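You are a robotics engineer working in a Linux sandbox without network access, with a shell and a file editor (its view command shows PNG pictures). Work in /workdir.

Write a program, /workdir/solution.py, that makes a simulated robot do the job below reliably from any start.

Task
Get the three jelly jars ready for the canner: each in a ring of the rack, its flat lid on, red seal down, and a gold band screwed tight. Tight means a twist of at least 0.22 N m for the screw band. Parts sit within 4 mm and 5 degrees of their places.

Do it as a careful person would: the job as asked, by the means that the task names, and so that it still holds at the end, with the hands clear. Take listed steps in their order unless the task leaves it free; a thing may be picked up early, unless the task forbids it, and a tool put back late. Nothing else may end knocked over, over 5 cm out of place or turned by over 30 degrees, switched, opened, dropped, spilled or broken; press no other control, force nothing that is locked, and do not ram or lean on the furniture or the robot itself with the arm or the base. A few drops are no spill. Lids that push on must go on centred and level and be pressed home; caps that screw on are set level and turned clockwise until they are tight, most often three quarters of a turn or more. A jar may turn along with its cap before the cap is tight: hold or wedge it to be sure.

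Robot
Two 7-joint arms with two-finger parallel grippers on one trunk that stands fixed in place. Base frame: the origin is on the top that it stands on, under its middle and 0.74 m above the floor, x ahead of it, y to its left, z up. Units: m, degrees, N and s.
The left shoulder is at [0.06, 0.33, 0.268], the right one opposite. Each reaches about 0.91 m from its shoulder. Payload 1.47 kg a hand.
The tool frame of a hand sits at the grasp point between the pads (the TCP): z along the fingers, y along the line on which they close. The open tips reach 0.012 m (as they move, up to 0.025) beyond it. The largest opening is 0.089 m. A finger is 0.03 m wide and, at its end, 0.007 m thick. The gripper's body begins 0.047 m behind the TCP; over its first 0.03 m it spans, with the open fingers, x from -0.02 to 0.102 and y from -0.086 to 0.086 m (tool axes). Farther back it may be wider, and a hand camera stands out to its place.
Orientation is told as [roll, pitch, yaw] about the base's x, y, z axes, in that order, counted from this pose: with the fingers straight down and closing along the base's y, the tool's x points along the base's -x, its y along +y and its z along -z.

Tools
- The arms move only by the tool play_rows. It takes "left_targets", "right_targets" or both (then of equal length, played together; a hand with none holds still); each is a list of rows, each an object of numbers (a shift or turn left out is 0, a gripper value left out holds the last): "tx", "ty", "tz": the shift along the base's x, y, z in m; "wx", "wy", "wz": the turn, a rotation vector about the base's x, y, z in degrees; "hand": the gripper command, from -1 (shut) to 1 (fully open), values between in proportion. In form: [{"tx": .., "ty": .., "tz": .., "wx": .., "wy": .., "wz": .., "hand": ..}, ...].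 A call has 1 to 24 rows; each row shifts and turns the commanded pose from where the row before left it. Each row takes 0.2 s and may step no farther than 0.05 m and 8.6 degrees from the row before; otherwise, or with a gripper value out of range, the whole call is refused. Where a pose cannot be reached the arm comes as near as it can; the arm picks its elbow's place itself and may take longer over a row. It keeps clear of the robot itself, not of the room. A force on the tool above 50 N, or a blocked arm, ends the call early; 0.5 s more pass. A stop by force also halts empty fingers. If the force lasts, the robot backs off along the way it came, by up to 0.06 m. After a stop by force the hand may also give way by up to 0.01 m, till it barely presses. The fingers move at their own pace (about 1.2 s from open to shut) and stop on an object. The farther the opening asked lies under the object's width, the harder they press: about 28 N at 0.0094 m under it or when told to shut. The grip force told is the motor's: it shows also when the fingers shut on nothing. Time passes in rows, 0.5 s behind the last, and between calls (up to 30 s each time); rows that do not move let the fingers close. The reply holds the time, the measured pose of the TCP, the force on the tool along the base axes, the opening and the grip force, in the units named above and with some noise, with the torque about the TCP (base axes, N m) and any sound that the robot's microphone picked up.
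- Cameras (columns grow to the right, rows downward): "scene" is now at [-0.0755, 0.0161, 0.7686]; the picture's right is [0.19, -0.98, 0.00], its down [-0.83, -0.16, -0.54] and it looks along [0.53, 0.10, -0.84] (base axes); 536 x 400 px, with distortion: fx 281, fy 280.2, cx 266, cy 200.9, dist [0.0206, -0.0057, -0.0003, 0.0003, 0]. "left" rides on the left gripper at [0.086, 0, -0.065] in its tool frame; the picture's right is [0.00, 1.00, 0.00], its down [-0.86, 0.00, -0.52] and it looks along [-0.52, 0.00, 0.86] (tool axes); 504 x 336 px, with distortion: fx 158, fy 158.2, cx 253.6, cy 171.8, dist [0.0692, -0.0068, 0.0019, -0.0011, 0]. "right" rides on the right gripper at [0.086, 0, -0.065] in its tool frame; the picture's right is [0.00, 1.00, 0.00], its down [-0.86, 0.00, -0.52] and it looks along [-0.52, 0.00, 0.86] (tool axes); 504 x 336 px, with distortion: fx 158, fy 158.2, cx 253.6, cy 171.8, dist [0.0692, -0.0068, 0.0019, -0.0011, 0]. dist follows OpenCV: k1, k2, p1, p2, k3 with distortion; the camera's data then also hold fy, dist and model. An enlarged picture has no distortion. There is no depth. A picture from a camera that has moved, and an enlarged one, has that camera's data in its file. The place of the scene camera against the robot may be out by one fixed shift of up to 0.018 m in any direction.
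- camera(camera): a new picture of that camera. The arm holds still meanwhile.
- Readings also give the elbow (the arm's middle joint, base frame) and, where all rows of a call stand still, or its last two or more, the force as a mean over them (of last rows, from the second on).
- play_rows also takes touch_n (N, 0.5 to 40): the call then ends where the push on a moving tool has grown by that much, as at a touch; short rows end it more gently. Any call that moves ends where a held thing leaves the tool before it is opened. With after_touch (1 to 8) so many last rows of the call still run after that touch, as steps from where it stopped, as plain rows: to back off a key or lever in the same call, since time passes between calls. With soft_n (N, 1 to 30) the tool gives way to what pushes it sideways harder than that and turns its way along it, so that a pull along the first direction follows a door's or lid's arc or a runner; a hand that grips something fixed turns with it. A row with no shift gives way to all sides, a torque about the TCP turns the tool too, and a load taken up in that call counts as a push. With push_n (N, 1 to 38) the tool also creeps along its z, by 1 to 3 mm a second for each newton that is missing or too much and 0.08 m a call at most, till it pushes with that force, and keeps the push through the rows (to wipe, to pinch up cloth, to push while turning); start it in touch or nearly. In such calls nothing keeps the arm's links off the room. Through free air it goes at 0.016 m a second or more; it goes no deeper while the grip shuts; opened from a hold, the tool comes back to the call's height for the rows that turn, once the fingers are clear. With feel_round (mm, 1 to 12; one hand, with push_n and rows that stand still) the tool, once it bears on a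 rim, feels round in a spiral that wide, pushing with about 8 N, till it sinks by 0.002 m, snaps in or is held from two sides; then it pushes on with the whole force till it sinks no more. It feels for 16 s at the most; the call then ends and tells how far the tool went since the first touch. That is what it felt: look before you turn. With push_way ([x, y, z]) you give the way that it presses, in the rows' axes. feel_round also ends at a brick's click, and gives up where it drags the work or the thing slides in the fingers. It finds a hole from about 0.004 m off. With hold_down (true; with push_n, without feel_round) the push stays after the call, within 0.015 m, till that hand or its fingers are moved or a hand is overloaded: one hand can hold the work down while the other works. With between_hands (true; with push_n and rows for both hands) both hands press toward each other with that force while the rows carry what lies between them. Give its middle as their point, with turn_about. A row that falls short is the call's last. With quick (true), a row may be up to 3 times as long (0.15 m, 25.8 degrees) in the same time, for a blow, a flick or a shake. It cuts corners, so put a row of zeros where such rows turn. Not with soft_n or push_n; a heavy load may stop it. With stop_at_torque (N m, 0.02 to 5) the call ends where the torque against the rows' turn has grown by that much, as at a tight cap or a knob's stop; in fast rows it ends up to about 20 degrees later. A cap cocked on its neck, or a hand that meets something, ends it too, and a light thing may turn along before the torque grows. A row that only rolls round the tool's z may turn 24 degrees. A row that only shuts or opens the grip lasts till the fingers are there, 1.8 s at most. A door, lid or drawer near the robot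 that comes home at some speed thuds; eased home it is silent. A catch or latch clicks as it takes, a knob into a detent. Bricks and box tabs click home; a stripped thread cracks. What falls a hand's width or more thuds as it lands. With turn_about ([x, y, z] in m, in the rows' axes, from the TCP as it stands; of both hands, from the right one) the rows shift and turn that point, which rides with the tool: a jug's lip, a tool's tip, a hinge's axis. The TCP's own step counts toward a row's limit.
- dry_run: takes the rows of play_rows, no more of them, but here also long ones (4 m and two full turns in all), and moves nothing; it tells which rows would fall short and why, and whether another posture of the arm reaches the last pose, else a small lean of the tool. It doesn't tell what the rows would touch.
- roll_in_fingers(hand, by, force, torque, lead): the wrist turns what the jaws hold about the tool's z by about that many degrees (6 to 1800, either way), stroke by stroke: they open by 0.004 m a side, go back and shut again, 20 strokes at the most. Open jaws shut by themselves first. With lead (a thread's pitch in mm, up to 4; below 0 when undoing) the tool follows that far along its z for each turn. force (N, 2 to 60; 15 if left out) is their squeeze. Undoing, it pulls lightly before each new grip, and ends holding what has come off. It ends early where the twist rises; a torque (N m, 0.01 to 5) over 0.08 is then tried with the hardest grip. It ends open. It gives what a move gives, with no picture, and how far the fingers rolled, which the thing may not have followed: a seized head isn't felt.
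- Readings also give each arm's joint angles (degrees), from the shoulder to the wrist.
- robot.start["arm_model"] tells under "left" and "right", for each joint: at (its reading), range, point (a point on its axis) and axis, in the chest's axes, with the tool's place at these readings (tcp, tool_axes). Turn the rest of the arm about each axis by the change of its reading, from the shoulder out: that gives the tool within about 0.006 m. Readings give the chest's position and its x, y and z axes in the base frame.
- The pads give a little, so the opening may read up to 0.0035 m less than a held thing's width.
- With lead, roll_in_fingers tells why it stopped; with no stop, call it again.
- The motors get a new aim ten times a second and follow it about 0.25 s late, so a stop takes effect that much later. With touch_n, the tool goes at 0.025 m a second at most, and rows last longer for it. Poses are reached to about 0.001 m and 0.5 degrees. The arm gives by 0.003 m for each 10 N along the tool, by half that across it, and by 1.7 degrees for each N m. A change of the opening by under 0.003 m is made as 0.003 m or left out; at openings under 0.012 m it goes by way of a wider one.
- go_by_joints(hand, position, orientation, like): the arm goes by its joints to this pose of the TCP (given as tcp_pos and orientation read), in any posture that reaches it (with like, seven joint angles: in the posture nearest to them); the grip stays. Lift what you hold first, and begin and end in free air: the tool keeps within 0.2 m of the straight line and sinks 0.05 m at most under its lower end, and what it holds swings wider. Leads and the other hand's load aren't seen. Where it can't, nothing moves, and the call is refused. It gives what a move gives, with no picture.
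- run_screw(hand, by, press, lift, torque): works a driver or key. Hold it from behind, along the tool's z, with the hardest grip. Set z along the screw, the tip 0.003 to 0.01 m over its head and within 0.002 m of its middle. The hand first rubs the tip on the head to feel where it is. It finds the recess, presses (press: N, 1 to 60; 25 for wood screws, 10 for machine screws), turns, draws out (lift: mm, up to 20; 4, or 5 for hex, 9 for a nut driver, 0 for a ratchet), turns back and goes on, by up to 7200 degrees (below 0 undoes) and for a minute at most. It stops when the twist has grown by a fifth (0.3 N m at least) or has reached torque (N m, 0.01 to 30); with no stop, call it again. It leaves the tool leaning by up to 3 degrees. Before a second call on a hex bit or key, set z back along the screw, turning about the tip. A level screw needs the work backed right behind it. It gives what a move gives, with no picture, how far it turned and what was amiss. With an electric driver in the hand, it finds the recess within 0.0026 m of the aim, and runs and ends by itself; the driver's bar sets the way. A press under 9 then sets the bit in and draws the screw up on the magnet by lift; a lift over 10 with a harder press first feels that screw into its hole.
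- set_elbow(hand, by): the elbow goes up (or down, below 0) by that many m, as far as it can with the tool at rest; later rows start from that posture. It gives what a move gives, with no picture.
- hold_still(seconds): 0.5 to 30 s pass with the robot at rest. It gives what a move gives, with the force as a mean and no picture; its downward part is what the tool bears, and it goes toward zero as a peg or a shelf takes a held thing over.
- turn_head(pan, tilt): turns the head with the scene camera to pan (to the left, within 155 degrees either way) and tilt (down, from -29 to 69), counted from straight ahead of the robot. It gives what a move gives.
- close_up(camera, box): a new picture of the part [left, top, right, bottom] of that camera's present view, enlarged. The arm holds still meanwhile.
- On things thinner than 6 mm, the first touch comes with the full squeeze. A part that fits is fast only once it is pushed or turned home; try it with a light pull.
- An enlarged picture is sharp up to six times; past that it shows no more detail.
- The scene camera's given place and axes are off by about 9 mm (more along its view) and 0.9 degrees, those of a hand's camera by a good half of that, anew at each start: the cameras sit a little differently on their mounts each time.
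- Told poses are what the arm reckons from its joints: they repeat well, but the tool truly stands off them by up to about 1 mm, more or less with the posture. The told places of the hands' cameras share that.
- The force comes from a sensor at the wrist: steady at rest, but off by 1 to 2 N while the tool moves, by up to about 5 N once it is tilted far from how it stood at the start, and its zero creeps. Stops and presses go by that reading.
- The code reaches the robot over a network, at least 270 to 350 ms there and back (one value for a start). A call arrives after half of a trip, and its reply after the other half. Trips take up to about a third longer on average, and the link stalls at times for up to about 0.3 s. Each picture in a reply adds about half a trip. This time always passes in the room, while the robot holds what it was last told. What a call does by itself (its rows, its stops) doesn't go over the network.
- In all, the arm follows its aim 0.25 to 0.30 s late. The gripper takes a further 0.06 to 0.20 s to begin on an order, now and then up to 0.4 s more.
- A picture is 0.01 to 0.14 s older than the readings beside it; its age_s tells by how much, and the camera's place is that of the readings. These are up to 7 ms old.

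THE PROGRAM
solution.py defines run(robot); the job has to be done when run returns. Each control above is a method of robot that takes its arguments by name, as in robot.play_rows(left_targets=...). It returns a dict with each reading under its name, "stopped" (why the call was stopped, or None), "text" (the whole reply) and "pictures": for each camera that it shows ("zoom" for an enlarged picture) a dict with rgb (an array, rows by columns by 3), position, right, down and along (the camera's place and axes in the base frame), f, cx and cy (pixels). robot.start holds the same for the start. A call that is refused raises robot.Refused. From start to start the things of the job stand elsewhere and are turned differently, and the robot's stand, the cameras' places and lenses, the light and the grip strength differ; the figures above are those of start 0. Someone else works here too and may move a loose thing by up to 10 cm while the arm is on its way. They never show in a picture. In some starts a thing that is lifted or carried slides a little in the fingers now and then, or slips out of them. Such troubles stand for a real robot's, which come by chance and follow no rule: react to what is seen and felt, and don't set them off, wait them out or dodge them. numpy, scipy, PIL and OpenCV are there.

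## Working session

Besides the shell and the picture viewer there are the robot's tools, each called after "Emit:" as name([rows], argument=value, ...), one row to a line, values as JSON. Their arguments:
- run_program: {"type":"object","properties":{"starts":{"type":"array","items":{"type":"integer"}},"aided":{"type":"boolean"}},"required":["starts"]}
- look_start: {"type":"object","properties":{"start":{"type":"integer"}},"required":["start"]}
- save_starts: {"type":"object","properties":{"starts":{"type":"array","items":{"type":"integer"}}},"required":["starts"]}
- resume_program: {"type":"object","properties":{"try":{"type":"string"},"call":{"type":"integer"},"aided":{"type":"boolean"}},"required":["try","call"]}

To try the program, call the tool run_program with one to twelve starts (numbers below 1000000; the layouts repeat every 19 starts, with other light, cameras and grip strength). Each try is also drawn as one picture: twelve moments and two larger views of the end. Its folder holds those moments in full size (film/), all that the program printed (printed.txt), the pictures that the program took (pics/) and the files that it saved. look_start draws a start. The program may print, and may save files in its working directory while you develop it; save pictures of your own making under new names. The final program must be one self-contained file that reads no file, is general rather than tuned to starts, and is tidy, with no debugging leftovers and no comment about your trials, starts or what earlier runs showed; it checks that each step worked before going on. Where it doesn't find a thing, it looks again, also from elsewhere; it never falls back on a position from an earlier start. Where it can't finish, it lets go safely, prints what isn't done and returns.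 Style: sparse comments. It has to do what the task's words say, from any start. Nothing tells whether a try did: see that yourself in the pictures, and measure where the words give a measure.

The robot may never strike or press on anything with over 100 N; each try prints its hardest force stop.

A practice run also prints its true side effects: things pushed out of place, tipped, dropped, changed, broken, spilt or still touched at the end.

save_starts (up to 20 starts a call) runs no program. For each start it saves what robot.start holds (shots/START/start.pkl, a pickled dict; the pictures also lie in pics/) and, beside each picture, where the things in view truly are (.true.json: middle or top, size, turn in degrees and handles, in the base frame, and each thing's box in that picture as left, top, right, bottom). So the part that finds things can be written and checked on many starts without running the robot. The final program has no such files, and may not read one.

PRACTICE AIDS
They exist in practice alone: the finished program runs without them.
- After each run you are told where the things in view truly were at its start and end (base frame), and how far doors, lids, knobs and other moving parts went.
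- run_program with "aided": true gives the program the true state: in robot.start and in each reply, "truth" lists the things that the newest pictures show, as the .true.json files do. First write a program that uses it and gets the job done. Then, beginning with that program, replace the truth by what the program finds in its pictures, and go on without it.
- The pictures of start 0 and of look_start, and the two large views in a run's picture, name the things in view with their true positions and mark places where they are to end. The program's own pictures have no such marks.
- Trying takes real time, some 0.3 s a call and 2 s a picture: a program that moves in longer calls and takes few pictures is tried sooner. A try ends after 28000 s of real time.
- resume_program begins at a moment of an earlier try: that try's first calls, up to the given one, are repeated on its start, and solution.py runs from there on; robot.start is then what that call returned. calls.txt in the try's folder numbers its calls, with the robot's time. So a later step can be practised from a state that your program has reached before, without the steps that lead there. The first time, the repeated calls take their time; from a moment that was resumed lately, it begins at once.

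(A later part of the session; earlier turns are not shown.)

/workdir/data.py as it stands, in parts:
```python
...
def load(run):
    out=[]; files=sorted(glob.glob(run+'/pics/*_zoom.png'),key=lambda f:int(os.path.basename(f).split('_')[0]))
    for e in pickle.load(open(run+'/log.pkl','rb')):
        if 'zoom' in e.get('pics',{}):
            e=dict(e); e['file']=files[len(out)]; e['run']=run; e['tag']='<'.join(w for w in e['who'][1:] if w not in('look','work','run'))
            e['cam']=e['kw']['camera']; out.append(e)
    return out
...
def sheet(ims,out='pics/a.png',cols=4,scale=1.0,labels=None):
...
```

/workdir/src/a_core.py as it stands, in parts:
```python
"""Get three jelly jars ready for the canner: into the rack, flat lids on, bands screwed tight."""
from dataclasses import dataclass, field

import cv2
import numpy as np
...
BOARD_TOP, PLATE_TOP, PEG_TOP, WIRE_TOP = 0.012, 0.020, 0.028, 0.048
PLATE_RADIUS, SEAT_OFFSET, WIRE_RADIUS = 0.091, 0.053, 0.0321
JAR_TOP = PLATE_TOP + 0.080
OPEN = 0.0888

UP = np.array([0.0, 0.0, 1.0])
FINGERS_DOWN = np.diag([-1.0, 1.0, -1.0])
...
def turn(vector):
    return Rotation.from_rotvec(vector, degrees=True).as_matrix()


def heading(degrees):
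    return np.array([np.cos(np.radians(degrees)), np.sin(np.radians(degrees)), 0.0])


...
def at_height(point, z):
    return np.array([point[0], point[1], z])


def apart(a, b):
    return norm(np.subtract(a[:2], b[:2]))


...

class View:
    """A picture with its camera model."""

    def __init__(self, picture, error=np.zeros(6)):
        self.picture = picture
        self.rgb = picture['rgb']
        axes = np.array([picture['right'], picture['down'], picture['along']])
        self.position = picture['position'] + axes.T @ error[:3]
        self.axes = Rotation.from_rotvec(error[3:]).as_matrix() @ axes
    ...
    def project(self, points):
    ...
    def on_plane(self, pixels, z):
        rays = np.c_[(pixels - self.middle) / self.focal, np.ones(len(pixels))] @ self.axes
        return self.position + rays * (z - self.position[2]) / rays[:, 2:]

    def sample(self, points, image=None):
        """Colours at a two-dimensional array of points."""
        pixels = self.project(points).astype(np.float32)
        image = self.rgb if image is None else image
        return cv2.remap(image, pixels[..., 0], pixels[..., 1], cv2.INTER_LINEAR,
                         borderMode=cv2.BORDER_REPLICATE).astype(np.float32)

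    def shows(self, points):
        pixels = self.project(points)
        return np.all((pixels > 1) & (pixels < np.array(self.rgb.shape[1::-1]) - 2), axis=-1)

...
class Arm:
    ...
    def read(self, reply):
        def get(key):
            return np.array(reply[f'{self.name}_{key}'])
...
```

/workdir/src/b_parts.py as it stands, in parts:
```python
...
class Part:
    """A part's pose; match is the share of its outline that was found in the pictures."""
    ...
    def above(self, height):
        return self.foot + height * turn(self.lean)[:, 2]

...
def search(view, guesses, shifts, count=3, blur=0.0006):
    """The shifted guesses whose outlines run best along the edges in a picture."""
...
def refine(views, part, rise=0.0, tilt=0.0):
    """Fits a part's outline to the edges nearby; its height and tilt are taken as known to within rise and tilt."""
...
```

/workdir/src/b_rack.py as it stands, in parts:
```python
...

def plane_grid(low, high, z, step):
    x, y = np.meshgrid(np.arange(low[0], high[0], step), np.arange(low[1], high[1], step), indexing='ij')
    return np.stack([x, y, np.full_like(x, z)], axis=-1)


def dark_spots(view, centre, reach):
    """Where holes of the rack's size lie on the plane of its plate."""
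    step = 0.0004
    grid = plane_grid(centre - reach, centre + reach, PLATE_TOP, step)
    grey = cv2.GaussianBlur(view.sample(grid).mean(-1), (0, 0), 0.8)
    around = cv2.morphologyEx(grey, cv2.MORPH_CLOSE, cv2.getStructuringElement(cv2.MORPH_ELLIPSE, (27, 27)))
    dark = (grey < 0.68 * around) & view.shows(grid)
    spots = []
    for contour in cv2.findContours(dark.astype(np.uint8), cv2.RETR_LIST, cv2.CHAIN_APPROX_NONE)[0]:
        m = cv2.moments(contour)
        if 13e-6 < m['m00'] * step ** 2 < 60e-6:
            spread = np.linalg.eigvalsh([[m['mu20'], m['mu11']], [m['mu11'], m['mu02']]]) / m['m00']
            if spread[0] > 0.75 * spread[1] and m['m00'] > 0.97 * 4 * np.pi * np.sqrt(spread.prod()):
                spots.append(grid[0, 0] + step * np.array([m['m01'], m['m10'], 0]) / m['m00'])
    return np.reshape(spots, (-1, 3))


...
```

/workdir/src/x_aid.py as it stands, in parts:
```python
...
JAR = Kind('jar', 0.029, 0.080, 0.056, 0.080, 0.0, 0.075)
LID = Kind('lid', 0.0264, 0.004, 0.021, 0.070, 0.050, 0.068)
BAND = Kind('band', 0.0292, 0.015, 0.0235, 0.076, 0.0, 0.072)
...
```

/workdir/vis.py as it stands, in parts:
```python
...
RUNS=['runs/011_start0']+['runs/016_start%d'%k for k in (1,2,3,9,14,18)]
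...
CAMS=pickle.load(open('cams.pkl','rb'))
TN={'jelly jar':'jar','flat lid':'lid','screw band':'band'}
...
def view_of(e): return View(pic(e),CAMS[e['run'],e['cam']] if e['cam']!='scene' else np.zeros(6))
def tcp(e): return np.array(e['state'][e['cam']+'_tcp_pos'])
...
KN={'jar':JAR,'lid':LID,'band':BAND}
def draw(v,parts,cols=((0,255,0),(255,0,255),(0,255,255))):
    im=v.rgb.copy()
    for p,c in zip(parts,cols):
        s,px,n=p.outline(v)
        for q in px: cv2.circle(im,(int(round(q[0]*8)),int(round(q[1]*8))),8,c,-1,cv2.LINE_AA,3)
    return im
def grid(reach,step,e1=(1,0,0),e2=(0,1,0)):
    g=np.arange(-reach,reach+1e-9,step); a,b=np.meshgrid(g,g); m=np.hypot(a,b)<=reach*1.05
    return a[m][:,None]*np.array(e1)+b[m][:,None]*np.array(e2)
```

```bash
cd /workdir && cat > t.py <<'E'
from vis import *
res={};ims=[];lab=[]
for r in RUNS:
    D=load(r)
    for e in D:
        if not (e['tag'].startswith('inspect') or e['tag'] in('deliver','screw')): continue
        v=view_of(e); off=CAMS[r,e['cam'],'c']-[0.4003,0.025,0.02]
        aim=v.on_plane(np.array([v.rgb.shape[1::-1]])/2,0.1)[0]
        if e['tag'] in('deliver','screw'): aim=tcp(e)
        else: aim=v.position
        T=[t for t in e['truth'] if t['name'] in TN and apart(t['centre'],aim)<0.02]
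        if not T: continue
        t=max(T,key=lambda t:t['foot_top_z'][1]); k=TN[t['name']]; c=np.array(t['centre'])
        out={}
        for K,z in((JAR,0.02),(LID,0.098),(BAND,0.091)):
            g=at_height(c+off+[0.001,-0.001,0],z)
            S=search(v,[Part(K,g)],grid(0.005,0.0007))
            if not S: continue
            out[K.name]=max([refine([v],s,0.003 if K is BAND else 0,0 if K is JAR else 3) for s in S],key=lambda p:p.match)
        p=out[k]; d=p.above(p.kind.height/2)-c-off
        tag='over' if e['tag'].startswith('inspect') else 'obl'
        res.setdefault((tag,k),[]).append(np.r_[d*1000,p.match,norm(p.lean)-t['tilt'],[out[n].match for n in KN]])
        if norm(d)>0.0015 or p.match<0.6 or abs(norm(p.lean)-t['tilt'])>2:
            s=f"{r[-7:]} {e['n']} {tag} {k} {(d*1000).round(1)} t{norm(p.lean):.0f}/{t['tilt']} m{p.match:.2f}"
            print(s); ims.append(draw(v,[p])); lab.append(s)
for k in sorted(res): print(k,len(res[k]),np.median(res[k],0).round(2),np.std(res[k],0).round(2),np.min(res[k],0)[5:].round(2),np.max(res[k],0)[5:].round(2))
if ims: sheet(ims[:20],cols=4,scale=0.9,labels=lab)
E
python3 t.py
```

```text
_start0 272 over band [-0.2  0.1  1.8] t0/0 m0.74
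_start0 319 over band [0.5 0.1 2. ] t0/0 m0.77
_start1 391 over band [0.3 0.4 1.5] t1/0 m0.65
_start9 206 obl band [-2.5  3.4 34.1] t0/115 m0.46
_start9 216 obl band [ 3.9 -1.6 50.2] t0/90 m0.52
_start9 226 over lid [ 0.3 -0.2 -1. ] t0/4 m0.80
_start9 273 over band [-0.3 -0.3  2.1] t1/0 m0.57
_start9 321 over band [0.4 0.2 2.3] t0/0 m0.62
_start9 416 over band [0.2 0.5 2. ] t1/0 m0.64
_start9 418 over lid [ 0.4  0.1 -1. ] t0/5 m0.70
start14 204 obl band [ 1.  -0.9 -1. ] t0/0 m0.81
start14 270 over band [ 0.5 -0.4  1.4] t0/0 m0.67
start14 318 over band [0.5 0.2 1.7] t1/0 m0.57
start18 320 over band [-0.2 -0.8  1.4] t1/0 m0.72
('obl', 'band') 53 [ 0.39 -0.13 -0.4   0.79  0.31  0.46  0.54  0.79] [ 0.68  0.66  8.29  0.08 19.68  0.15  0.07  0.08] [0.32 0.42 0.46] [0.85 0.7  0.92]
('obl', 'jar') 20 [-0.15 -0.48 -0.    0.94  0.    0.94  0.57  0.61] [0.39 0.47 0.   0.02 0.   0.02 0.06 0.05] [0.87 0.39 0.53] [0.97 0.66 0.71]
('obl', 'lid') 19 [ 0.44 -0.12  0.    0.91  0.33  0.38  0.91  0.52] [0.36 0.38 0.   0.02 0.19 0.1  0.02 0.05] [0.27 0.87 0.46] [0.6  0.96 0.66]
('over', 'band') 48 [0.16 0.05 1.11 0.7  0.88 0.4  0.37 0.7 ] [0.28 0.35 0.55 0.05 0.36 0.18 0.04 0.05] [0.35 0.3  0.57] [0.94 0.48 0.8 ]
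('over', 'jar') 40 [ 0.18 -0.21 -0.    0.94  0.    0.94  0.51  0.52] [0.3  0.3  0.   0.02 0.   0.02 0.04 0.06] [0.89 0.43 0.39] [0.97 0.61 0.61]
('over', 'lid') 37 [ 0.27 -0.05  0.    0.85  0.13  0.46  0.85  0.47] [0.34 0.34 0.23 0.08 1.   0.03 0.08 0.04] [0.37 0.68 0.38] [0.51 0.94 0.54]
```

View /workdir/pics/a.png

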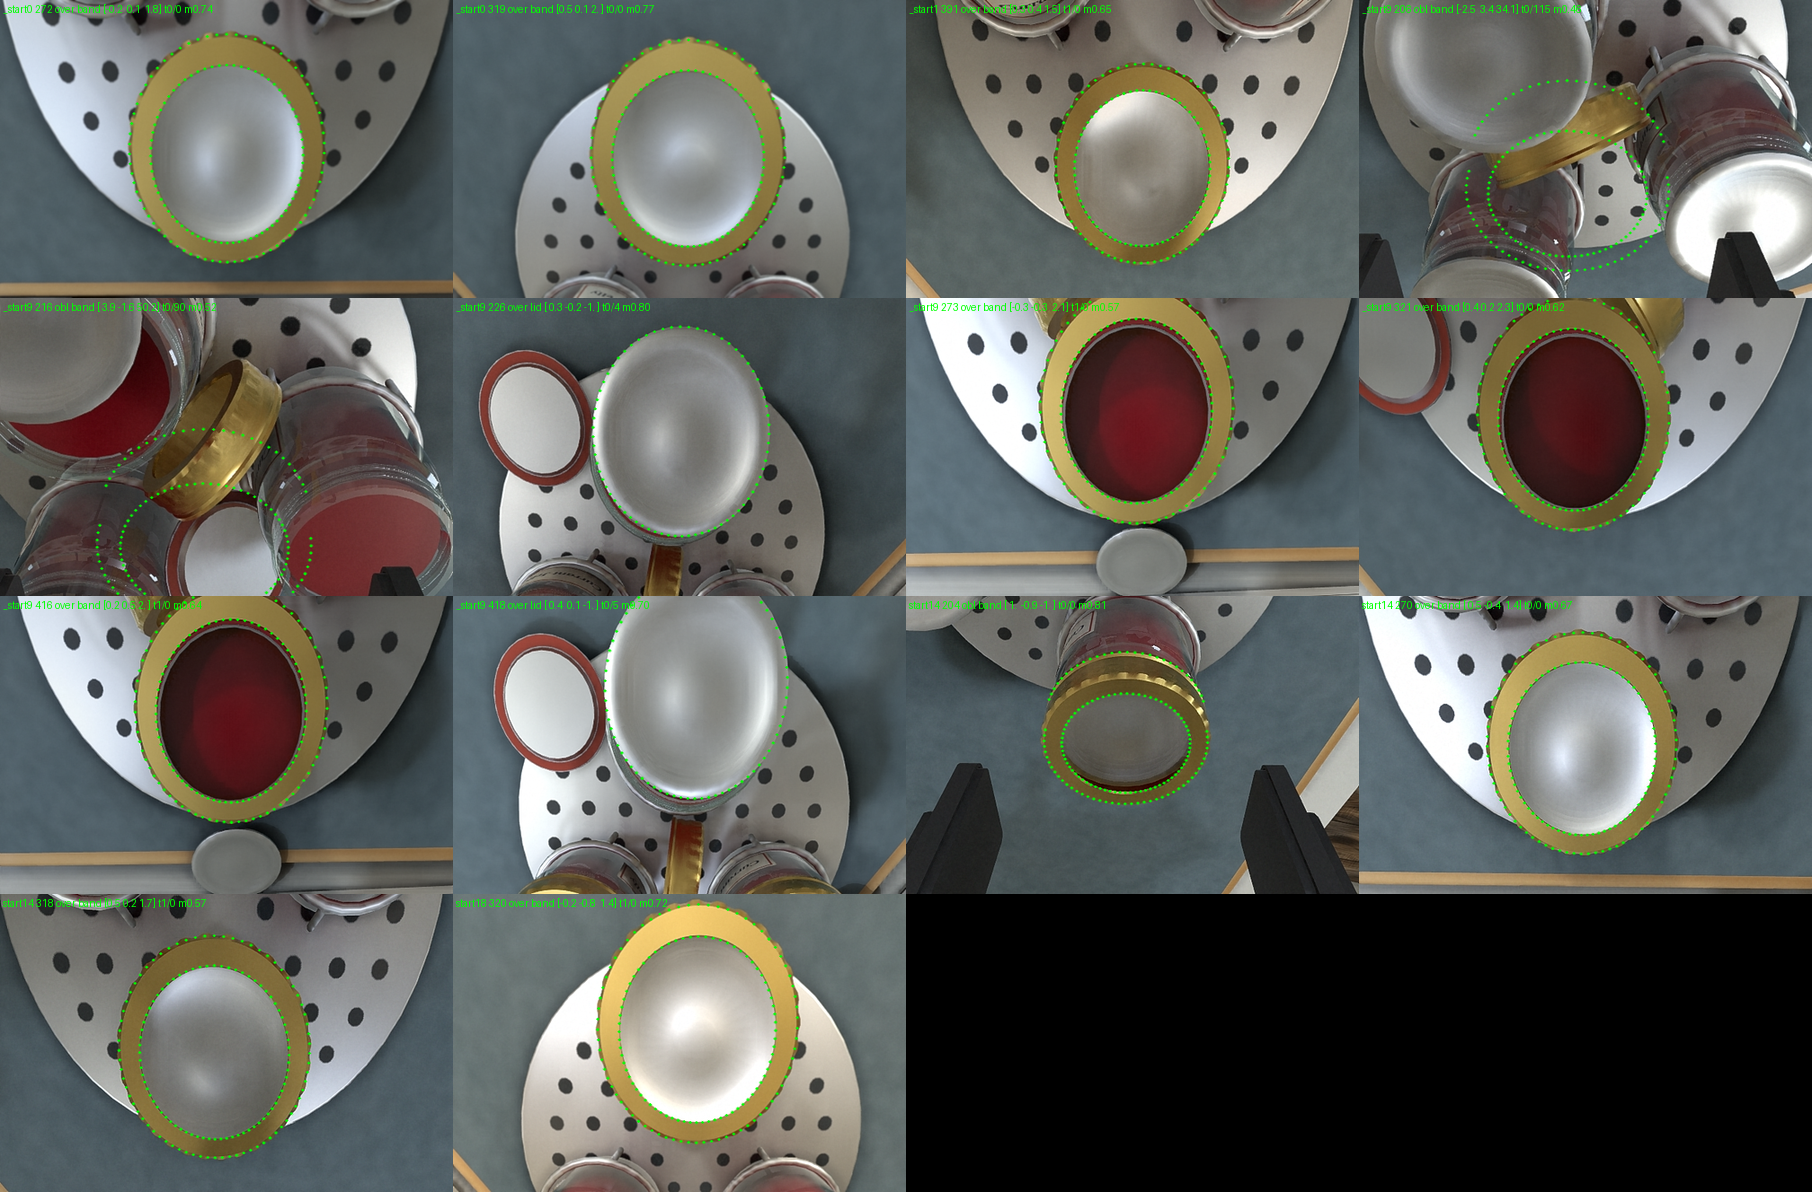

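```bash
cd /workdir && cat > t.py <<'E'
from vis import *
def mosaic(views,grid):
    out=np.zeros(grid.shape,np.float32); best=np.full(grid.shape[:2],np.inf)
    for v in views:
        d=np.where(v.shows(grid),norm(v.project(grid)-np.array(v.rgb.shape[1::-1])/2,axis=-1),np.inf)
        out[d<best]=v.sample(grid)[d<best]; best=np.minimum(best,d)
    return out
ims=[]
for r in RUNS:
    D=load(r); S=[e for e in D if e['tag']=='survey']
    V=[view_of(e) for e in S[2:4]]
    g=plane_grid((0.22,-0.45),(0.68,0.5),0.02,0.0015)
    m=mosaic(V,g)
    med=np.median(m[40:-60,120:-120].reshape(-1,3),0); print(med,med/med.mean())
    n=m/med*[75,93,103]
    R,G,B=n.transpose(2,0,1); s=R+G+B+20
    gold=np.clip((np.minimum(R,G)-B)/s/0.15,0,1); hue=(G-B)/np.maximum(R-B,1)
    red=np.clip((R-np.maximum(G,B))/s/0.6,0,1)
    gg=gold*np.clip((hue-0.6)/0.12,0,1)*(R>G)
    ims+= [n[::-1,::-1], np.dstack([red,gg,gg*0+0.3*gold])[::-1,::-1]*255]
sheet(ims,cols=4,scale=0.78)
E
python3 t.py
```

```text
[83. 90. 90.] [0.9468 1.0266 1.0266]
[86. 97. 98.] [0.9181 1.0356 1.0463]
[105. 111. 111.] [0.9633 1.0183 1.0183]
[109. 120. 122.] [0.9316 1.0256 1.0427]
[87. 97. 99.] [0.9223 1.0283 1.0495]
[74. 89. 95.] [0.8605 1.0349 1.1047]
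[64. 70. 69.] [0.9458 1.0345 1.0197]
```

View /workdir/pics/a.png

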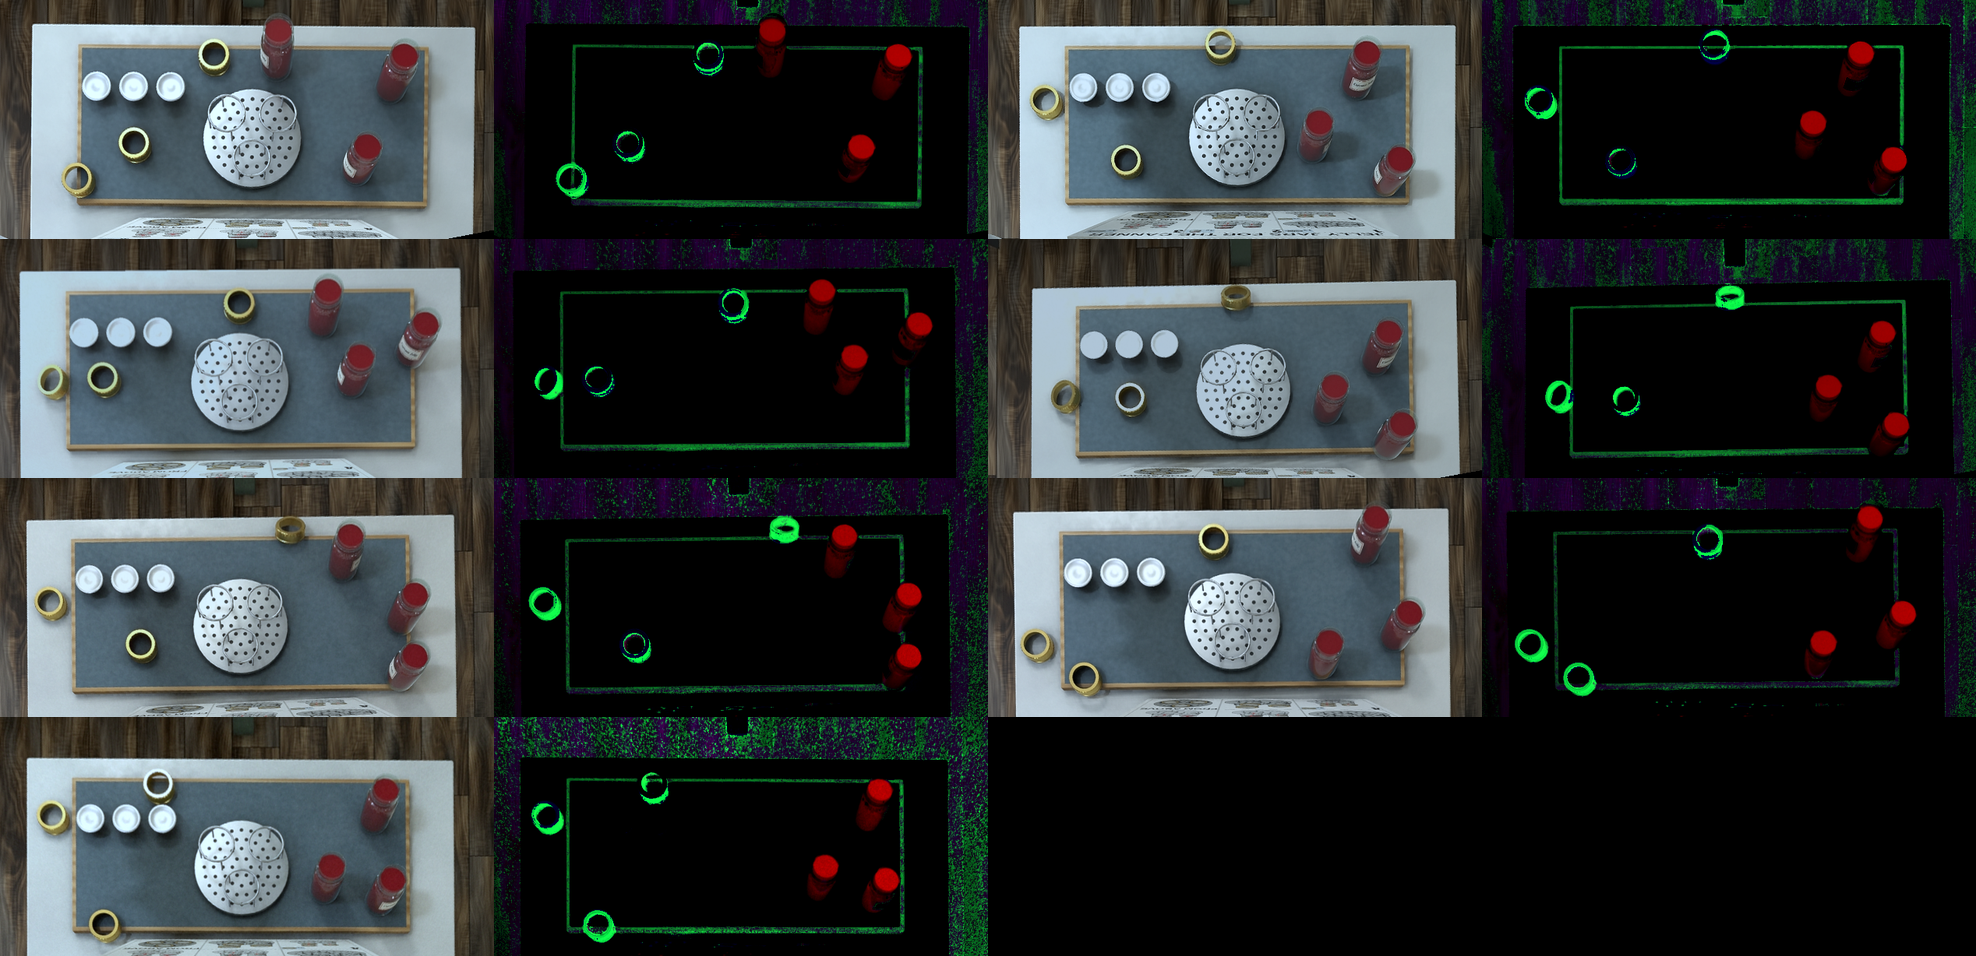

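```bash
cd /workdir && cat > src/b_parts.py <<'E'
def redness(rgb):
    return np.clip((rgb[..., 0] - rgb[..., 1:].max(-1)) / (rgb.sum(-1) + 20) / 0.2 - 0.5, 0, 1)


def goldness(rgb):
    red, green, blue = np.moveaxis(rgb, -1, 0)
    yellow = np.clip((np.minimum(red, green) - blue) / (rgb.sum(-1) + 20) / 0.06 - 0.5, 0, 1)
    return yellow * np.clip((green - blue) / np.maximum(red - blue, 1) / 0.15 - 3.7, 0, 1)


def paleness(rgb):
    return np.clip(2 - np.ptp(rgb, axis=-1) / (rgb.sum(-1) + 20) / 0.06, 0, 1)


# Where on a circle an edge shows, as a range of the cosine between the wall's normal and the way to the camera.
ALL_ROUND, NEAR_SIDE, FAR_SIDE, FAR_END = (-1, 1), (0, 1), (-1, 0), (-1, -0.3)
SPOKES = np.array([heading(angle) for angle in range(0, 360, 5)])


@dataclass(frozen=True)
class Kind:
    """A kind of part with its circles (radius, height over the foot), its colour and how it is held."""
    name: str
    radius: float
    height: float
    edges: tuple
    tint: object
    faces: tuple
    hold: float = 0.0
    approach: float = 0.0
    squeeze: float = 0.0
    release: float = 0.0


JAR = Kind('jar', 0.029, 0.080, [(0.0228, 0.0708, FAR_SIDE)], redness, [(0.010, 0.0708), (0.018, 0.0708)],
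           hold=0.056, approach=0.080, squeeze=0.0, release=0.075)
LID = Kind('lid', 0.0264, 0.004, [(0.0264, 0.003, ALL_ROUND)], paleness, [(0.010, 0.003), (0.024, 0.003)],
           hold=0.021, approach=0.070, squeeze=0.050, release=0.068)
BAND = Kind('band', 0.0292, 0.015, [(0.0217, 0.015, ALL_ROUND), (0.0276, 0.015, FAR_END), (0.0292, 0.0013, NEAR_SIDE)],
            goldness, [(0.0247, 0.015), (0.028, 0.011)], hold=0.0235, approach=0.076, squeeze=0.0, release=0.072)
PLATE = Kind('rack', PLATE_RADIUS, 0.036, [(PLATE_RADIUS, PLATE_TOP - BOARD_TOP, ALL_ROUND)], paleness,
             [(0.085, PLATE_TOP - BOARD_TOP)])


@dataclass
class Part:
    """A part's pose; match is the share of its outline that was found in the pictures."""
    kind: Kind
    foot: np.ndarray
    lean: np.ndarray = field(default_factory=lambda: np.zeros(3))
    match: float = 0.0

    def above(self, height):
        return self.foot + height * turn(self.lean)[:, 2]

    def rings(self, circles):
        axes = turn(self.lean)
        return self.foot + np.vstack([radius * SPOKES + height * UP for radius, height, *_ in circles]) @ axes.T

    def outline(self, view):
        """Which points of the edges a camera can see, their pixels and the normals there."""
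        axes, points = turn(self.lean), self.rings(self.kind.edges)
        spokes = np.tile(SPOKES @ axes.T, (len(self.kind.edges), 1))
        low, high = np.repeat([edge[2] for edge in self.kind.edges], len(SPOKES), axis=0).T
        facing = ((view.position - points) * spokes).sum(1) / norm(view.position - points, axis=1)
        seen = (low <= facing) & (facing <= high) & view.shows(points)
        pixels = view.project(points[seen])
        along = view.project(points[seen] + 1e-4 * np.cross(axes[:, 2], spokes[seen])) - pixels
        return seen, pixels, along[:, ::-1] * [1, -1] / norm(along, axis=1, keepdims=True)

    def colour_share(self, view):
        return self.kind.tint(view.sample(self.rings(self.kind.faces)[None])).mean()


def disc_of_shifts(reach, step, first=heading(0), second=heading(90)):
    count = round(reach / step)
    pairs = np.mgrid[-count:count + 1, -count:count + 1].reshape(2, -1).T
    return step * pairs[norm(pairs, axis=1) < count + 0.5] @ np.array([first, second])


def best_of(parts, count, spacing):
    kept = []
    for part in sorted(parts, key=lambda part: -part.match):
        if len(kept) < count and all(norm(part.foot - other.foot) >= spacing for other in kept):
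            kept.append(part)
    return kept


def search(view, guesses, shifts):
    """The shifted guesses whose outlines run best along the edges in a picture."""
    found = []
    for guess in guesses:
        seen, _, normals = guess.outline(view)
        if seen.sum() < 15:
            continue
        directions = pick(view.edge_directions, view.project(guess.rings(guess.kind.edges)[seen] + shifts[:, None]))
        score = (directions @ [1, -1j] * (normals @ [1, 1j]) ** 2).real.mean(1)
        for _ in range(2):
            best = score.argmax()
            found.append(Part(guess.kind, guess.foot + shifts[best], guess.lean, score[best]))
            score[norm(shifts - shifts[best], axis=1) < 0.002] = -1
    return best_of(found, 2 + len(guesses) // 2, 0)


def refine(views, part, rise=0.0, tilt=0.0, shift=1.0):
    """Fits a part's outline to the edges nearby; rise, tilt and shift tell how far off it may be."""
    spread = np.maximum([shift, shift, rise, tilt, tilt], 1e-6)
    pivot = part.kind.edges[0][1]

    def moved(x):
        lean = part.lean + [x[3], x[4], 0]
        return Part(part.kind, part.above(pivot) + x[:3] - pivot * turn(lean)[:, 2], lean)

    def gaps(x):
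        points = moved(x).rings(part.kind.edges)
        return np.concatenate([((view.project(points[seen]) - pixels) * normals).sum(1)
                               for view, seen, pixels, normals, _ in marks])

    x = np.zeros(5)
    for reach in (0.002, 0.0015, 0.001, 0.0007):
        steps, marks = np.linspace(-reach, reach, 41), []
        for view in views:
            seen, pixels, normals = moved(x).outline(view)
            if seen.sum() < 15:
                return Part(part.kind, part.foot, part.lean)
            scale = view.focal[0] / ((part.above(pivot) - view.position) @ view.axes[2])
            profile = pick(view.logarithm, pixels[:, None] + scale * steps[:, None] * normals[:, None])
            slope = norm(np.gradient(profile, steps, axis=1), axis=-1)
            best = (slope * np.exp(-(steps / reach) ** 2)).argmax(1)
            strength = np.minimum(slope[np.arange(len(best)), best] / 150, 1)
            marks.append((view, seen, pixels + scale * steps[best, None] * normals, normals / scale, strength))
        weights = np.concatenate([mark[4] for mark in marks])
        for _ in range(3):
            gap = gaps(x)
            slopes = np.array([(gaps(x + step) - gap) / step.sum() for step in np.diag([1e-5] * 3 + [0.02] * 2)]).T
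            trusted = slopes.T * weights / (1 + (4 * gap / reach) ** 2) / 0.001 ** 2
            x -= np.linalg.solve(trusted @ slopes + np.diag(spread ** -2.0), trusted @ gap + x / spread ** 2)
    fitted = moved(x)
    fitted.match = np.mean(weights * np.exp(-(gaps(x) / 0.0003) ** 2))
    return fitted


def resting_poses(kind, point):
    """The ways in which a part may rest on the table, the board, a peg or the board's edge."""
    levels = {JAR.name: (BOARD_TOP, 0), LID.name: (PEG_TOP, BOARD_TOP, 0), BAND.name: (BOARD_TOP, 0)}
    poses = [Part(kind, at_height(point, z)) for z in levels.get(kind.name, [BOARD_TOP])]
    if kind is BAND:
        poses += [Part(kind, at_height(point, 0.008), 17 * heading(way)) for way in range(0, 360, 90)]
    return poses


def scan(view, kind):
    """The parts of a kind in a picture of the table: blobs of their colour that also have their outline."""
    step = 0.002
    grid = plane_grid(*WORK_AREA, (PEG_TOP if kind is LID else BOARD_TOP) + kind.edges[0][1], step)
    colours = view.sample(grid)
    weight = kind.tint(colours) * view.shows(grid) * (1 if kind is BAND else colours.max(-1))
    narrow, wide = (cv2.GaussianBlur(weight, (0, 0), share * kind.radius / step) for share in (0.6, 1.2))
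    blobs = narrow - wide
    peaks = (blobs == cv2.dilate(blobs, np.ones((15, 15)))) & (blobs > 0.03 * weight.max())
    found = []
    for peak in grid[peaks][np.argsort(-blobs[peaks])[:12]]:
        found += search(view, resting_poses(kind, peak), disc_of_shifts(0.02, 0.0015))
    return [part for part in found if view.shows(part.rings(kind.edges)).all()]
E
python3 - <<'E'
s=open('/workdir/src/a_core.py').read()
s=s.replace('''from dataclasses import dataclass, field
''','''from dataclasses import dataclass, field
from functools import cached_property
''')
s=s.replace('''OPEN = 0.0888
''','''OPEN = 0.0888
WORK_AREA = (0.23, -0.45), (0.66, 0.50)
''')
s=s.replace('''class View:''','''def pick(image, pixels):
    pixels = pixels.astype(np.float32)
    return cv2.remap(image, pixels[..., 0], pixels[..., 1], cv2.INTER_LINEAR, borderMode=cv2.BORDER_REPLICATE)


def plane_grid(low, high, z, step):
    x, y = np.meshgrid(np.arange(low[0], high[0], step), np.arange(low[1], high[1], step), indexing='ij')
    return np.stack([x, y, np.full_like(x, z)], axis=-1)


class View:''')
a=s.index('    def sample(self'); b=s.index('    def shows(')
s=s[:a]+'''    def sample(self, points):
        return pick(self.rgb, self.project(points)).astype(np.float32)

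    @cached_property
    def logarithm(self):
        return cv2.GaussianBlur(np.log(self.rgb + np.float32(30)), (0, 0), 0.6)

    @cached_property
    def edge_directions(self):
        """Vectors at twice the angle of the local slope, of length 1 on clear edges."""
        image = cv2.GaussianBlur(self.logarithm, (0, 0), 1.2)
        slope = (cv2.Sobel(image, -1, 1, 0) + 1j * cv2.Sobel(image, -1, 0, 1)) / 8
        doubled = (slope ** 2).sum(-1) / ((abs(slope) ** 2).sum(-1) + 0.025 ** 2)
        doubled[[0, -1]], doubled[:, [0, -1]] = 0, 0
        return np.dstack([doubled.real, doubled.imag]).astype(np.float32)

'''+s[b:]
open('/workdir/src/a_core.py','w').write(s)
s=open('/workdir/src/b_rack.py').read()
a=s.index('def plane_grid'); b=s.index('def dark_spots')
open('/workdir/src/b_rack.py','w').write(s[:a]+s[b:])
E
cat > t.py <<'E'
from vis import *
import time
TN['canning rack']='rack'
for r in RUNS:
    D=load(r); S=[e for e in D if e['tag']=='survey']
    for i in (2,)+((12,) if len(S)>12 else ()):
      V=[view_of(e) for e in S[i:i+2]]
      T={tuple(t['centre']):t for e in S[i:i+2] for t in e['truth']}.values()
      for K in (JAR,LID,BAND,PLATE):
        t0=time.time(); F=[]
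        for v in V:
            for p in scan(v,K): p.col=p.colour_share(v); F.append(p)
        F=best_of(F,6,0.04); s=''
        for p in F:
            t=min((t for t in T if TN.get(t['name'])==K.name),key=lambda t:apart(t['centre'],p.foot)); d=apart(t['centre'],p.foot)
            s+=f" {p.match:.2f}/{p.col:.2f}"+(f"({d*1000:.0f})" if d<0.035 else "[X]")
        print(r[-7:],i,K.name,s,f'{time.time()-t0:.1f}s')
E
python3 t.py
```

```text
_start0 2 jar  0.96/1.00(29) 0.96/1.00(22) 0.87/0.98[X] 0.43/0.08(28) 0.1s
_start0 2 lid  0.99/1.00(21) 0.99/1.00(21) 0.98/1.00(21) 0.88/0.00[X] 0.51/0.82[X] 0.48/0.79[X] 0.2s
_start0 2 band  0.86/0.94(12) 0.84/0.82(18) 0.75/0.75(13) 0.40/0.14[X] 0.39/0.02[X] 0.2s
_start0 2 rack  0.20/0.86[X] 0.17/0.60[X] 0.09/0.79[X] 0.1s
_start0 12 jar  0.84/0.98(21) 0.81/0.71(35) 0.1s
_start0 12 lid  0.99/1.00(21) 0.98/1.00(21) 0.89/1.00[X] 0.45/0.91[X] 0.43/0.54[X] 0.36/0.91[X] 0.2s
_start0 12 band  0.84/0.90(13) 0.81/0.82(18) 0.75/0.76(10) 0.41/0.01[X] 0.36/0.14[X] 0.2s
_start0 12 rack  0.25/0.65[X] 0.21/0.84[X] 0.19/0.78[X] 0.16/0.73[X] 0.1s
_start1 2 jar  0.97/1.00(19) 0.97/0.96(22) 0.96/1.00(28) 0.25/0.03[X] 0.1s
_start1 2 lid  0.99/1.00(31) 0.99/1.00(31) 0.98/1.00(31) 0.59/0.23[X] 0.57/1.00[X] 0.40/0.87[X] 0.2s
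_start1 2 band  0.88/0.98(12) 0.81/0.99(14) 0.77/0.94(7) 0.39/0.13[X] 0.37/0.11[X] 0.37/0.11[X] 0.5s
_start1 2 rack  0.37/0.75[X] 0.21/0.69[X] 0.1s
_start1 12 jar  0.86/0.93(20) 0.80/0.51(26) 0.1s
_start1 12 lid  0.99/1.00(19) 0.98/1.00(31) 0.90/1.00[X] 0.41/0.88[X] 0.38/0.94[X] 0.35/0.94[X] 0.2s
_start1 12 band  0.87/0.98(12) 0.81/0.99(14) 0.73/0.94(9) 0.43/0.16[X] 0.36/0.12[X] 0.34/0.16[X] 0.5s
_start1 12 rack  0.37/0.74[X] 0.19/0.73[X] 0.11/0.75[X] 0.1s
_start2 2 jar  0.98/1.00(22) 0.97/0.99(15) 0.95/1.00(11) 0.55/0.10[X] 0.46/0.12[X] 0.39/0.10[X] 0.1s
_start2 2 lid  0.99/1.00(22) 0.99/1.00(20) 0.61/0.59[X] 0.55/1.00[X] 0.45/0.80[X] 0.44/0.83[X] 0.2s
_start2 2 band  0.86/0.86(16) 0.86/0.97(18) 0.85/0.83(20) 0.42/0.17[X] 0.2s
_start2 2 rack  0.30/0.97[X] 0.12/0.53[X] 0.1s
_start2 12 jar  0.87/0.78(23) 0.85/1.00(22) 0.1s
_start2 12 lid  0.99/1.00(22) 0.89/1.00[X] 0.62/0.59[X] 0.35/0.92[X] 0.35/0.87[X] 0.35/0.83[X] 0.2s
_start2 12 band  0.86/0.96(18) 0.85/0.83(20) 0.81/0.89(15) 0.42/0.18[X] 0.2s
_start2 12 rack  0.30/0.92[X] 0.28/0.71[X] 0.20/0.78[X] 0.20/0.76[X] 0.1s
_start3 2 jar  0.96/0.99(21) 0.95/1.00(24) 0.95/1.00(20) 0.69/0.02[X] 0.67/0.09[X] 0.67/0.16[X] 0.1s
_start3 2 lid  0.99/1.00(14) 0.99/1.00(13) 0.98/1.00(14) 0.42/0.59[X] 0.41/0.79[X] 0.37/0.91[X] 0.2s
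_start3 2 band  0.87/0.60(28) 0.83/0.86(29) 0.72/0.76(24) 0.30/0.13[X] 0.2s
_start3 2 rack  0.30/0.79[X] 0.24/0.70[X] 0.1s
_start9 2 jar  0.98/0.97(14) 0.97/1.00(10) 0.96/1.00(9) 0.65/0.19[X] 0.64/0.14[X] 0.63/0.14[X] 0.1s
_start9 2 lid  0.99/1.00(20) 0.99/1.00(18) 0.98/1.00(20) 0.61/1.00[X] 0.45/0.85[X] 0.45/0.86[X] 0.2s
_start9 2 band  0.91/0.88(20) 0.88/0.96(14) 0.75/0.60(14) 0.38/0.01[X] 0.31/0.29[X] 0.2s
_start9 2 rack  0.25/0.63[X] 0.24/0.78[X] 0.1s
_start9 12 jar  0.84/0.96(15) 0.84/0.46(15) 0.1s
_start9 12 lid  0.99/1.00(19) 0.98/1.00(20) 0.92/1.00[X] 0.44/0.92[X] 0.41/0.89[X] 0.40/1.00[X] 0.2s
_start9 12 band  0.92/0.90(20) 0.88/0.97(14) 0.76/0.63(15) 0.39/0.01[X] 0.32/0.24[X] 0.2s
_start9 12 rack  0.33/0.72[X] 0.26/0.75[X] 0.18/0.70[X] 0.1s
start14 2 jar  0.96/0.97(16) 0.96/1.00(13) 0.92/0.93(21) 0.1s
start14 2 lid  0.99/1.00(10) 0.99/1.00(12) 0.99/1.00(12) 0.58/1.00[X] 0.39/0.95[X] 0.38/0.90[X] 0.3s
start14 2 band  0.91/0.99(9) 0.84/0.93(8) 0.78/0.98(7) 0.40/0.20[X] 0.30/0.11[X] 0.25/0.18[X] 0.4s
start14 2 rack  0.27/0.80[X] 0.26/0.62[X] 0.1s
start14 12 jar  0.86/0.91(16) 0.80/0.41(16) 0.1s
start14 12 lid  0.99/1.00(11) 0.99/1.00(25) 0.91/1.00[X] 0.39/0.95[X] 0.35/1.00[X] 0.35/0.96[X] 0.2s
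start14 12 band  0.90/0.99(9) 0.84/0.88(9) 0.77/0.98(7) 0.39/0.21[X] 0.32/0.15[X] 0.28/0.10[X] 0.5s
start14 12 rack  0.27/0.81[X] 0.22/0.57[X] 0.18/0.65[X] 0.1s
start18 2 jar  0.95/1.00(8) 0.95/1.00(7) 0.94/0.98(7) 0.65/0.23[X] 0.62/0.18[X] 0.57/0.18[X] 0.1s
start18 2 lid  0.99/1.00(14) 0.99/1.00(16) 0.99/1.00(17) 0.59/1.00[X] 0.38/0.86[X] 0.33/0.88[X] 0.2s
start18 2 band  0.90/0.95(14) 0.90/0.93(20) 0.72/0.54(19) 0.37/0.06[X] 0.32/0.33[X] 0.31/0.03[X] 0.4s
start18 2 rack  0.24/0.90[X] 0.16/0.55[X] 0.1s
start18 12 jar  0.87/0.58(11) 0.85/0.91(10) 0.1s
start18 12 lid  0.99/1.00(14) 0.99/1.00(17) 0.93/1.00[X] 0.39/1.00[X] 0.34/0.89[X] 0.33/0.98[X] 0.2s
start18 12 band  0.90/0.96(14) 0.90/0.94(20) 0.78/0.54(19) 0.39/0.02[X] 0.36/0.08[X] 0.32/0.30[X] 0.5s
start18 12 rack  0.26/0.95[X] 0.25/0.69[X] 0.19/0.74[X] 0.18/0.82[X] 0.1s
```

```bash
cd /workdir && python3 - <<'E'
s=open('/workdir/src/b_parts.py').read()
a=s.index("    narrow, wide = "); b=s.index("    peaks = ")
s=s[:a]+'''    reach = round(1.4 * kind.radius / step)
    distance = step * np.hypot(*np.mgrid[-reach:reach + 1, -reach:reach + 1])
    inside, around = distance < kind.radius, (distance >= kind.radius) & (distance < 1.4 * kind.radius)
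    blobs = cv2.filter2D(weight, -1, inside / inside.sum() - around / around.sum())
'''+s[b:]
open('/workdir/src/b_parts.py','w').write(s)
E
python3 t.py | grep -v rack | awk '{print}' | cut -c1-130 | grep -E " 2 (lid|band)|start0"
cat > t2.py <<'E'
from vis import *
res={}
for r in RUNS:
    D=load(r)
    for e in D:
        if e['cam']=='scene' or e['tag'] in('','calibrate','tighten') or (r.endswith('t9') and e['n']>200): continue
        v=view_of(e); off=CAMS[r,e['cam'],'c']-[0.4003,0.025,0.02]
        aim=v.position if e['tag'].startswith('inspect') else tcp(e)
        T=[t for t in e['truth'] if t['name'] in TN and apart(t['centre'],aim)<0.02]
        if not T: continue
        t=max(T,key=lambda t:t['foot_top_z'][1]); k=TN[t['name']]; c=np.array(t['centre'])
        if t['tilt']>3: continue
        tag=e['tag'].split('<')[0]; row=[]
        for K,z in((JAR,0.02),(LID,0.098),(BAND,0.091)):
            g=at_height(c+off,z if K.name!=k else c[2]-K.height/2)
            S=search(v,[Part(K,g)],disc_of_shifts(0.005,0.0007))
            if not S or (tag in('fetch','in_hand') and K.name!=k): row+=[0,0]; continue
            p=max([refine([v],s,0.003 if K is BAND else 0,0 if K is JAR else 3) for s in S],key=lambda p:p.match)
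            row+=[p.match,p.colour_share(v)]
        res.setdefault((k,tag),[]).append(row+[p.above(0.0075)[2]-c[2] if k=='band' else 0])
for k in sorted(res): print(k,len(res[k]),'min',np.min(res[k],0).round(2)[:6],'max',np.max(res[k],0).round(2)[:6],np.mean(res[k],0)[6].round(4))
E
python3 t2.py
```

```text
_start0 2 jar  0.96/0.98(28) 0.95/1.00(30) 0.86/0.96[X] 0.43/0.08(27) 0.40/0.40[X] 0.28/0.31(29) 0.1s
_start0 2 lid  0.99/1.00(21) 0.99/1.00(21) 0.99/1.00(21) 0.89/0.00[X] 0.77/0.59[X] 0.52/0.82[X] 0.2s
_start0 2 band  0.91/0.91(25) 0.90/0.96(31) 0.85/0.87(20) 0.38/0.01[X] 0.37/0.14[X] 0.29/0.01[X] 0.5s
_start0 12 jar  0.83/1.00(29) 0.80/0.71[X] 0.29/0.18(21) 0.24/0.18[X] 0.2s
_start0 12 lid  0.99/1.00(21) 0.99/1.00(21) 0.88/1.00[X] 0.77/0.59[X] 0.41/0.86[X] 0.38/0.84[X] 0.4s
_start0 12 band  0.92/0.96(30) 0.91/0.91(25) 0.85/0.87(20) 0.41/0.01[X] 0.34/0.14[X] 0.29/0.01[X] 0.5s
_start1 2 lid  0.99/1.00(19) 0.99/1.00(31) 0.98/1.00(32) 0.79/0.62[X] 0.77/0.17[X] 0.40/0.93[X] 0.2s
_start1 2 band  0.94/0.99(15) 0.89/0.99(8) 0.81/0.99(26) 0.43/0.18[X] 0.37/0.11[X] 0.37/0.11[X] 0.7s
_start2 2 lid  0.99/1.00(22) 0.99/1.00(20) 0.98/1.00(24) 0.67/0.60[X] 0.56/1.00[X] 0.45/0.83[X] 0.3s
_start2 2 band  0.91/0.96(29) 0.91/0.86(23) 0.85/0.84(20) 0.43/0.17[X] 0.7s
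_start3 2 lid  0.99/1.00(14) 0.99/1.00(13) 0.98/1.00(14) 0.50/0.52[X] 0.41/0.81[X] 0.37/0.94[X] 0.2s
_start3 2 band  0.93/0.24(23) 0.83/0.85(28) 0.72/0.78(24) 0.30/0.15[X] 0.3s
_start9 2 lid  0.99/1.00(20) 0.99/1.00(19) 0.98/1.00(20) 0.59/1.00[X] 0.56/0.61[X] 0.46/0.89[X] 0.3s
_start9 2 band  0.95/0.99(14) 0.92/0.89(19) 0.76/0.60(15) 0.39/0.01[X] 0.34/0.02[X] 0.31/0.30[X] 0.4s
start14 2 lid  0.99/1.00(10) 0.99/1.00(23) 0.99/1.00(12) 0.55/1.00[X] 0.39/0.94[X] 0.39/0.47[X] 0.3s
start14 2 band  0.92/0.98(19) 0.91/0.98(9) 0.90/1.00(8) 0.40/0.19[X] 0.33/0.01[X] 0.32/0.12[X] 0.7s
start18 2 lid  0.99/1.00(14) 0.99/1.00(16) 0.99/1.00(17) 0.82/0.08[X] 0.78/0.53[X] 0.76/0.72[X] 0.3s
start18 2 band  0.91/0.95(19) 0.90/0.96(13) 0.84/0.23(14) 0.48/0.05[X] 0.36/0.06[X] 0.36/0.12[X] 0.8s
('band', 'deliver') 15 min [0.48 0.   0.46 0.46 0.77 0.58] max [0.69 0.   0.7  0.73 0.93 0.99] -0.0
('band', 'fetch') 28 min [0.   0.   0.   0.   0.86 0.26] max [0.   0.   0.   0.   0.97 1.  ] -0.0005
('band', 'in_hand') 43 min [0.   0.   0.   0.   0.74 0.56] max [0.   0.   0.   0.   0.97 0.99] -0.0002
('band', 'inspect') 42 min [0.39 0.   0.34 0.66 0.86 0.65] max [0.54 0.   0.48 0.7  0.97 1.  ] 0.0006
('band', 'screw') 30 min [0.41 0.   0.46 0.52 0.74 0.64] max [0.57 0.   0.64 0.7  0.84 0.96] -0.0006
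('jar', 'deliver') 20 min [0.87 0.76 0.46 0.3  0.55 0.  ] max [0.97 1.   0.63 0.48 0.73 0.05] 0.0
('jar', 'fetch') 42 min [0.92 0.99 0.   0.   0.   0.  ] max [0.98 1.   0.   0.   0.   0.  ] 0.0
('jar', 'in_hand') 61 min [0.75 0.03 0.   0.   0.   0.  ] max [0.94 0.75 0.   0.   0.   0.  ] 0.0
('jar', 'inspect') 38 min [0.91 1.   0.43 0.3  0.69 0.  ] max [0.98 1.   0.62 0.5  0.97 0.04] 0.0
('lid', 'deliver') 18 min [0.31 0.   0.87 0.91 0.49 0.  ] max [0.73 0.   0.96 1.   0.66 0.06] 0.0
('lid', 'fetch') 36 min [0.   0.   0.91 0.98 0.   0.  ] max [0.   0.   0.98 1.   0.   0.  ] 0.0
('lid', 'in_hand') 54 min [0.   0.   0.64 0.85 0.   0.  ] max [0.   0.   0.89 1.   0.   0.  ] 0.0
('lid', 'inspect') 34 min [0.41 0.   0.67 1.   0.61 0.  ] max [0.6  0.   0.93 1.   0.83 0.04] 0.0
```

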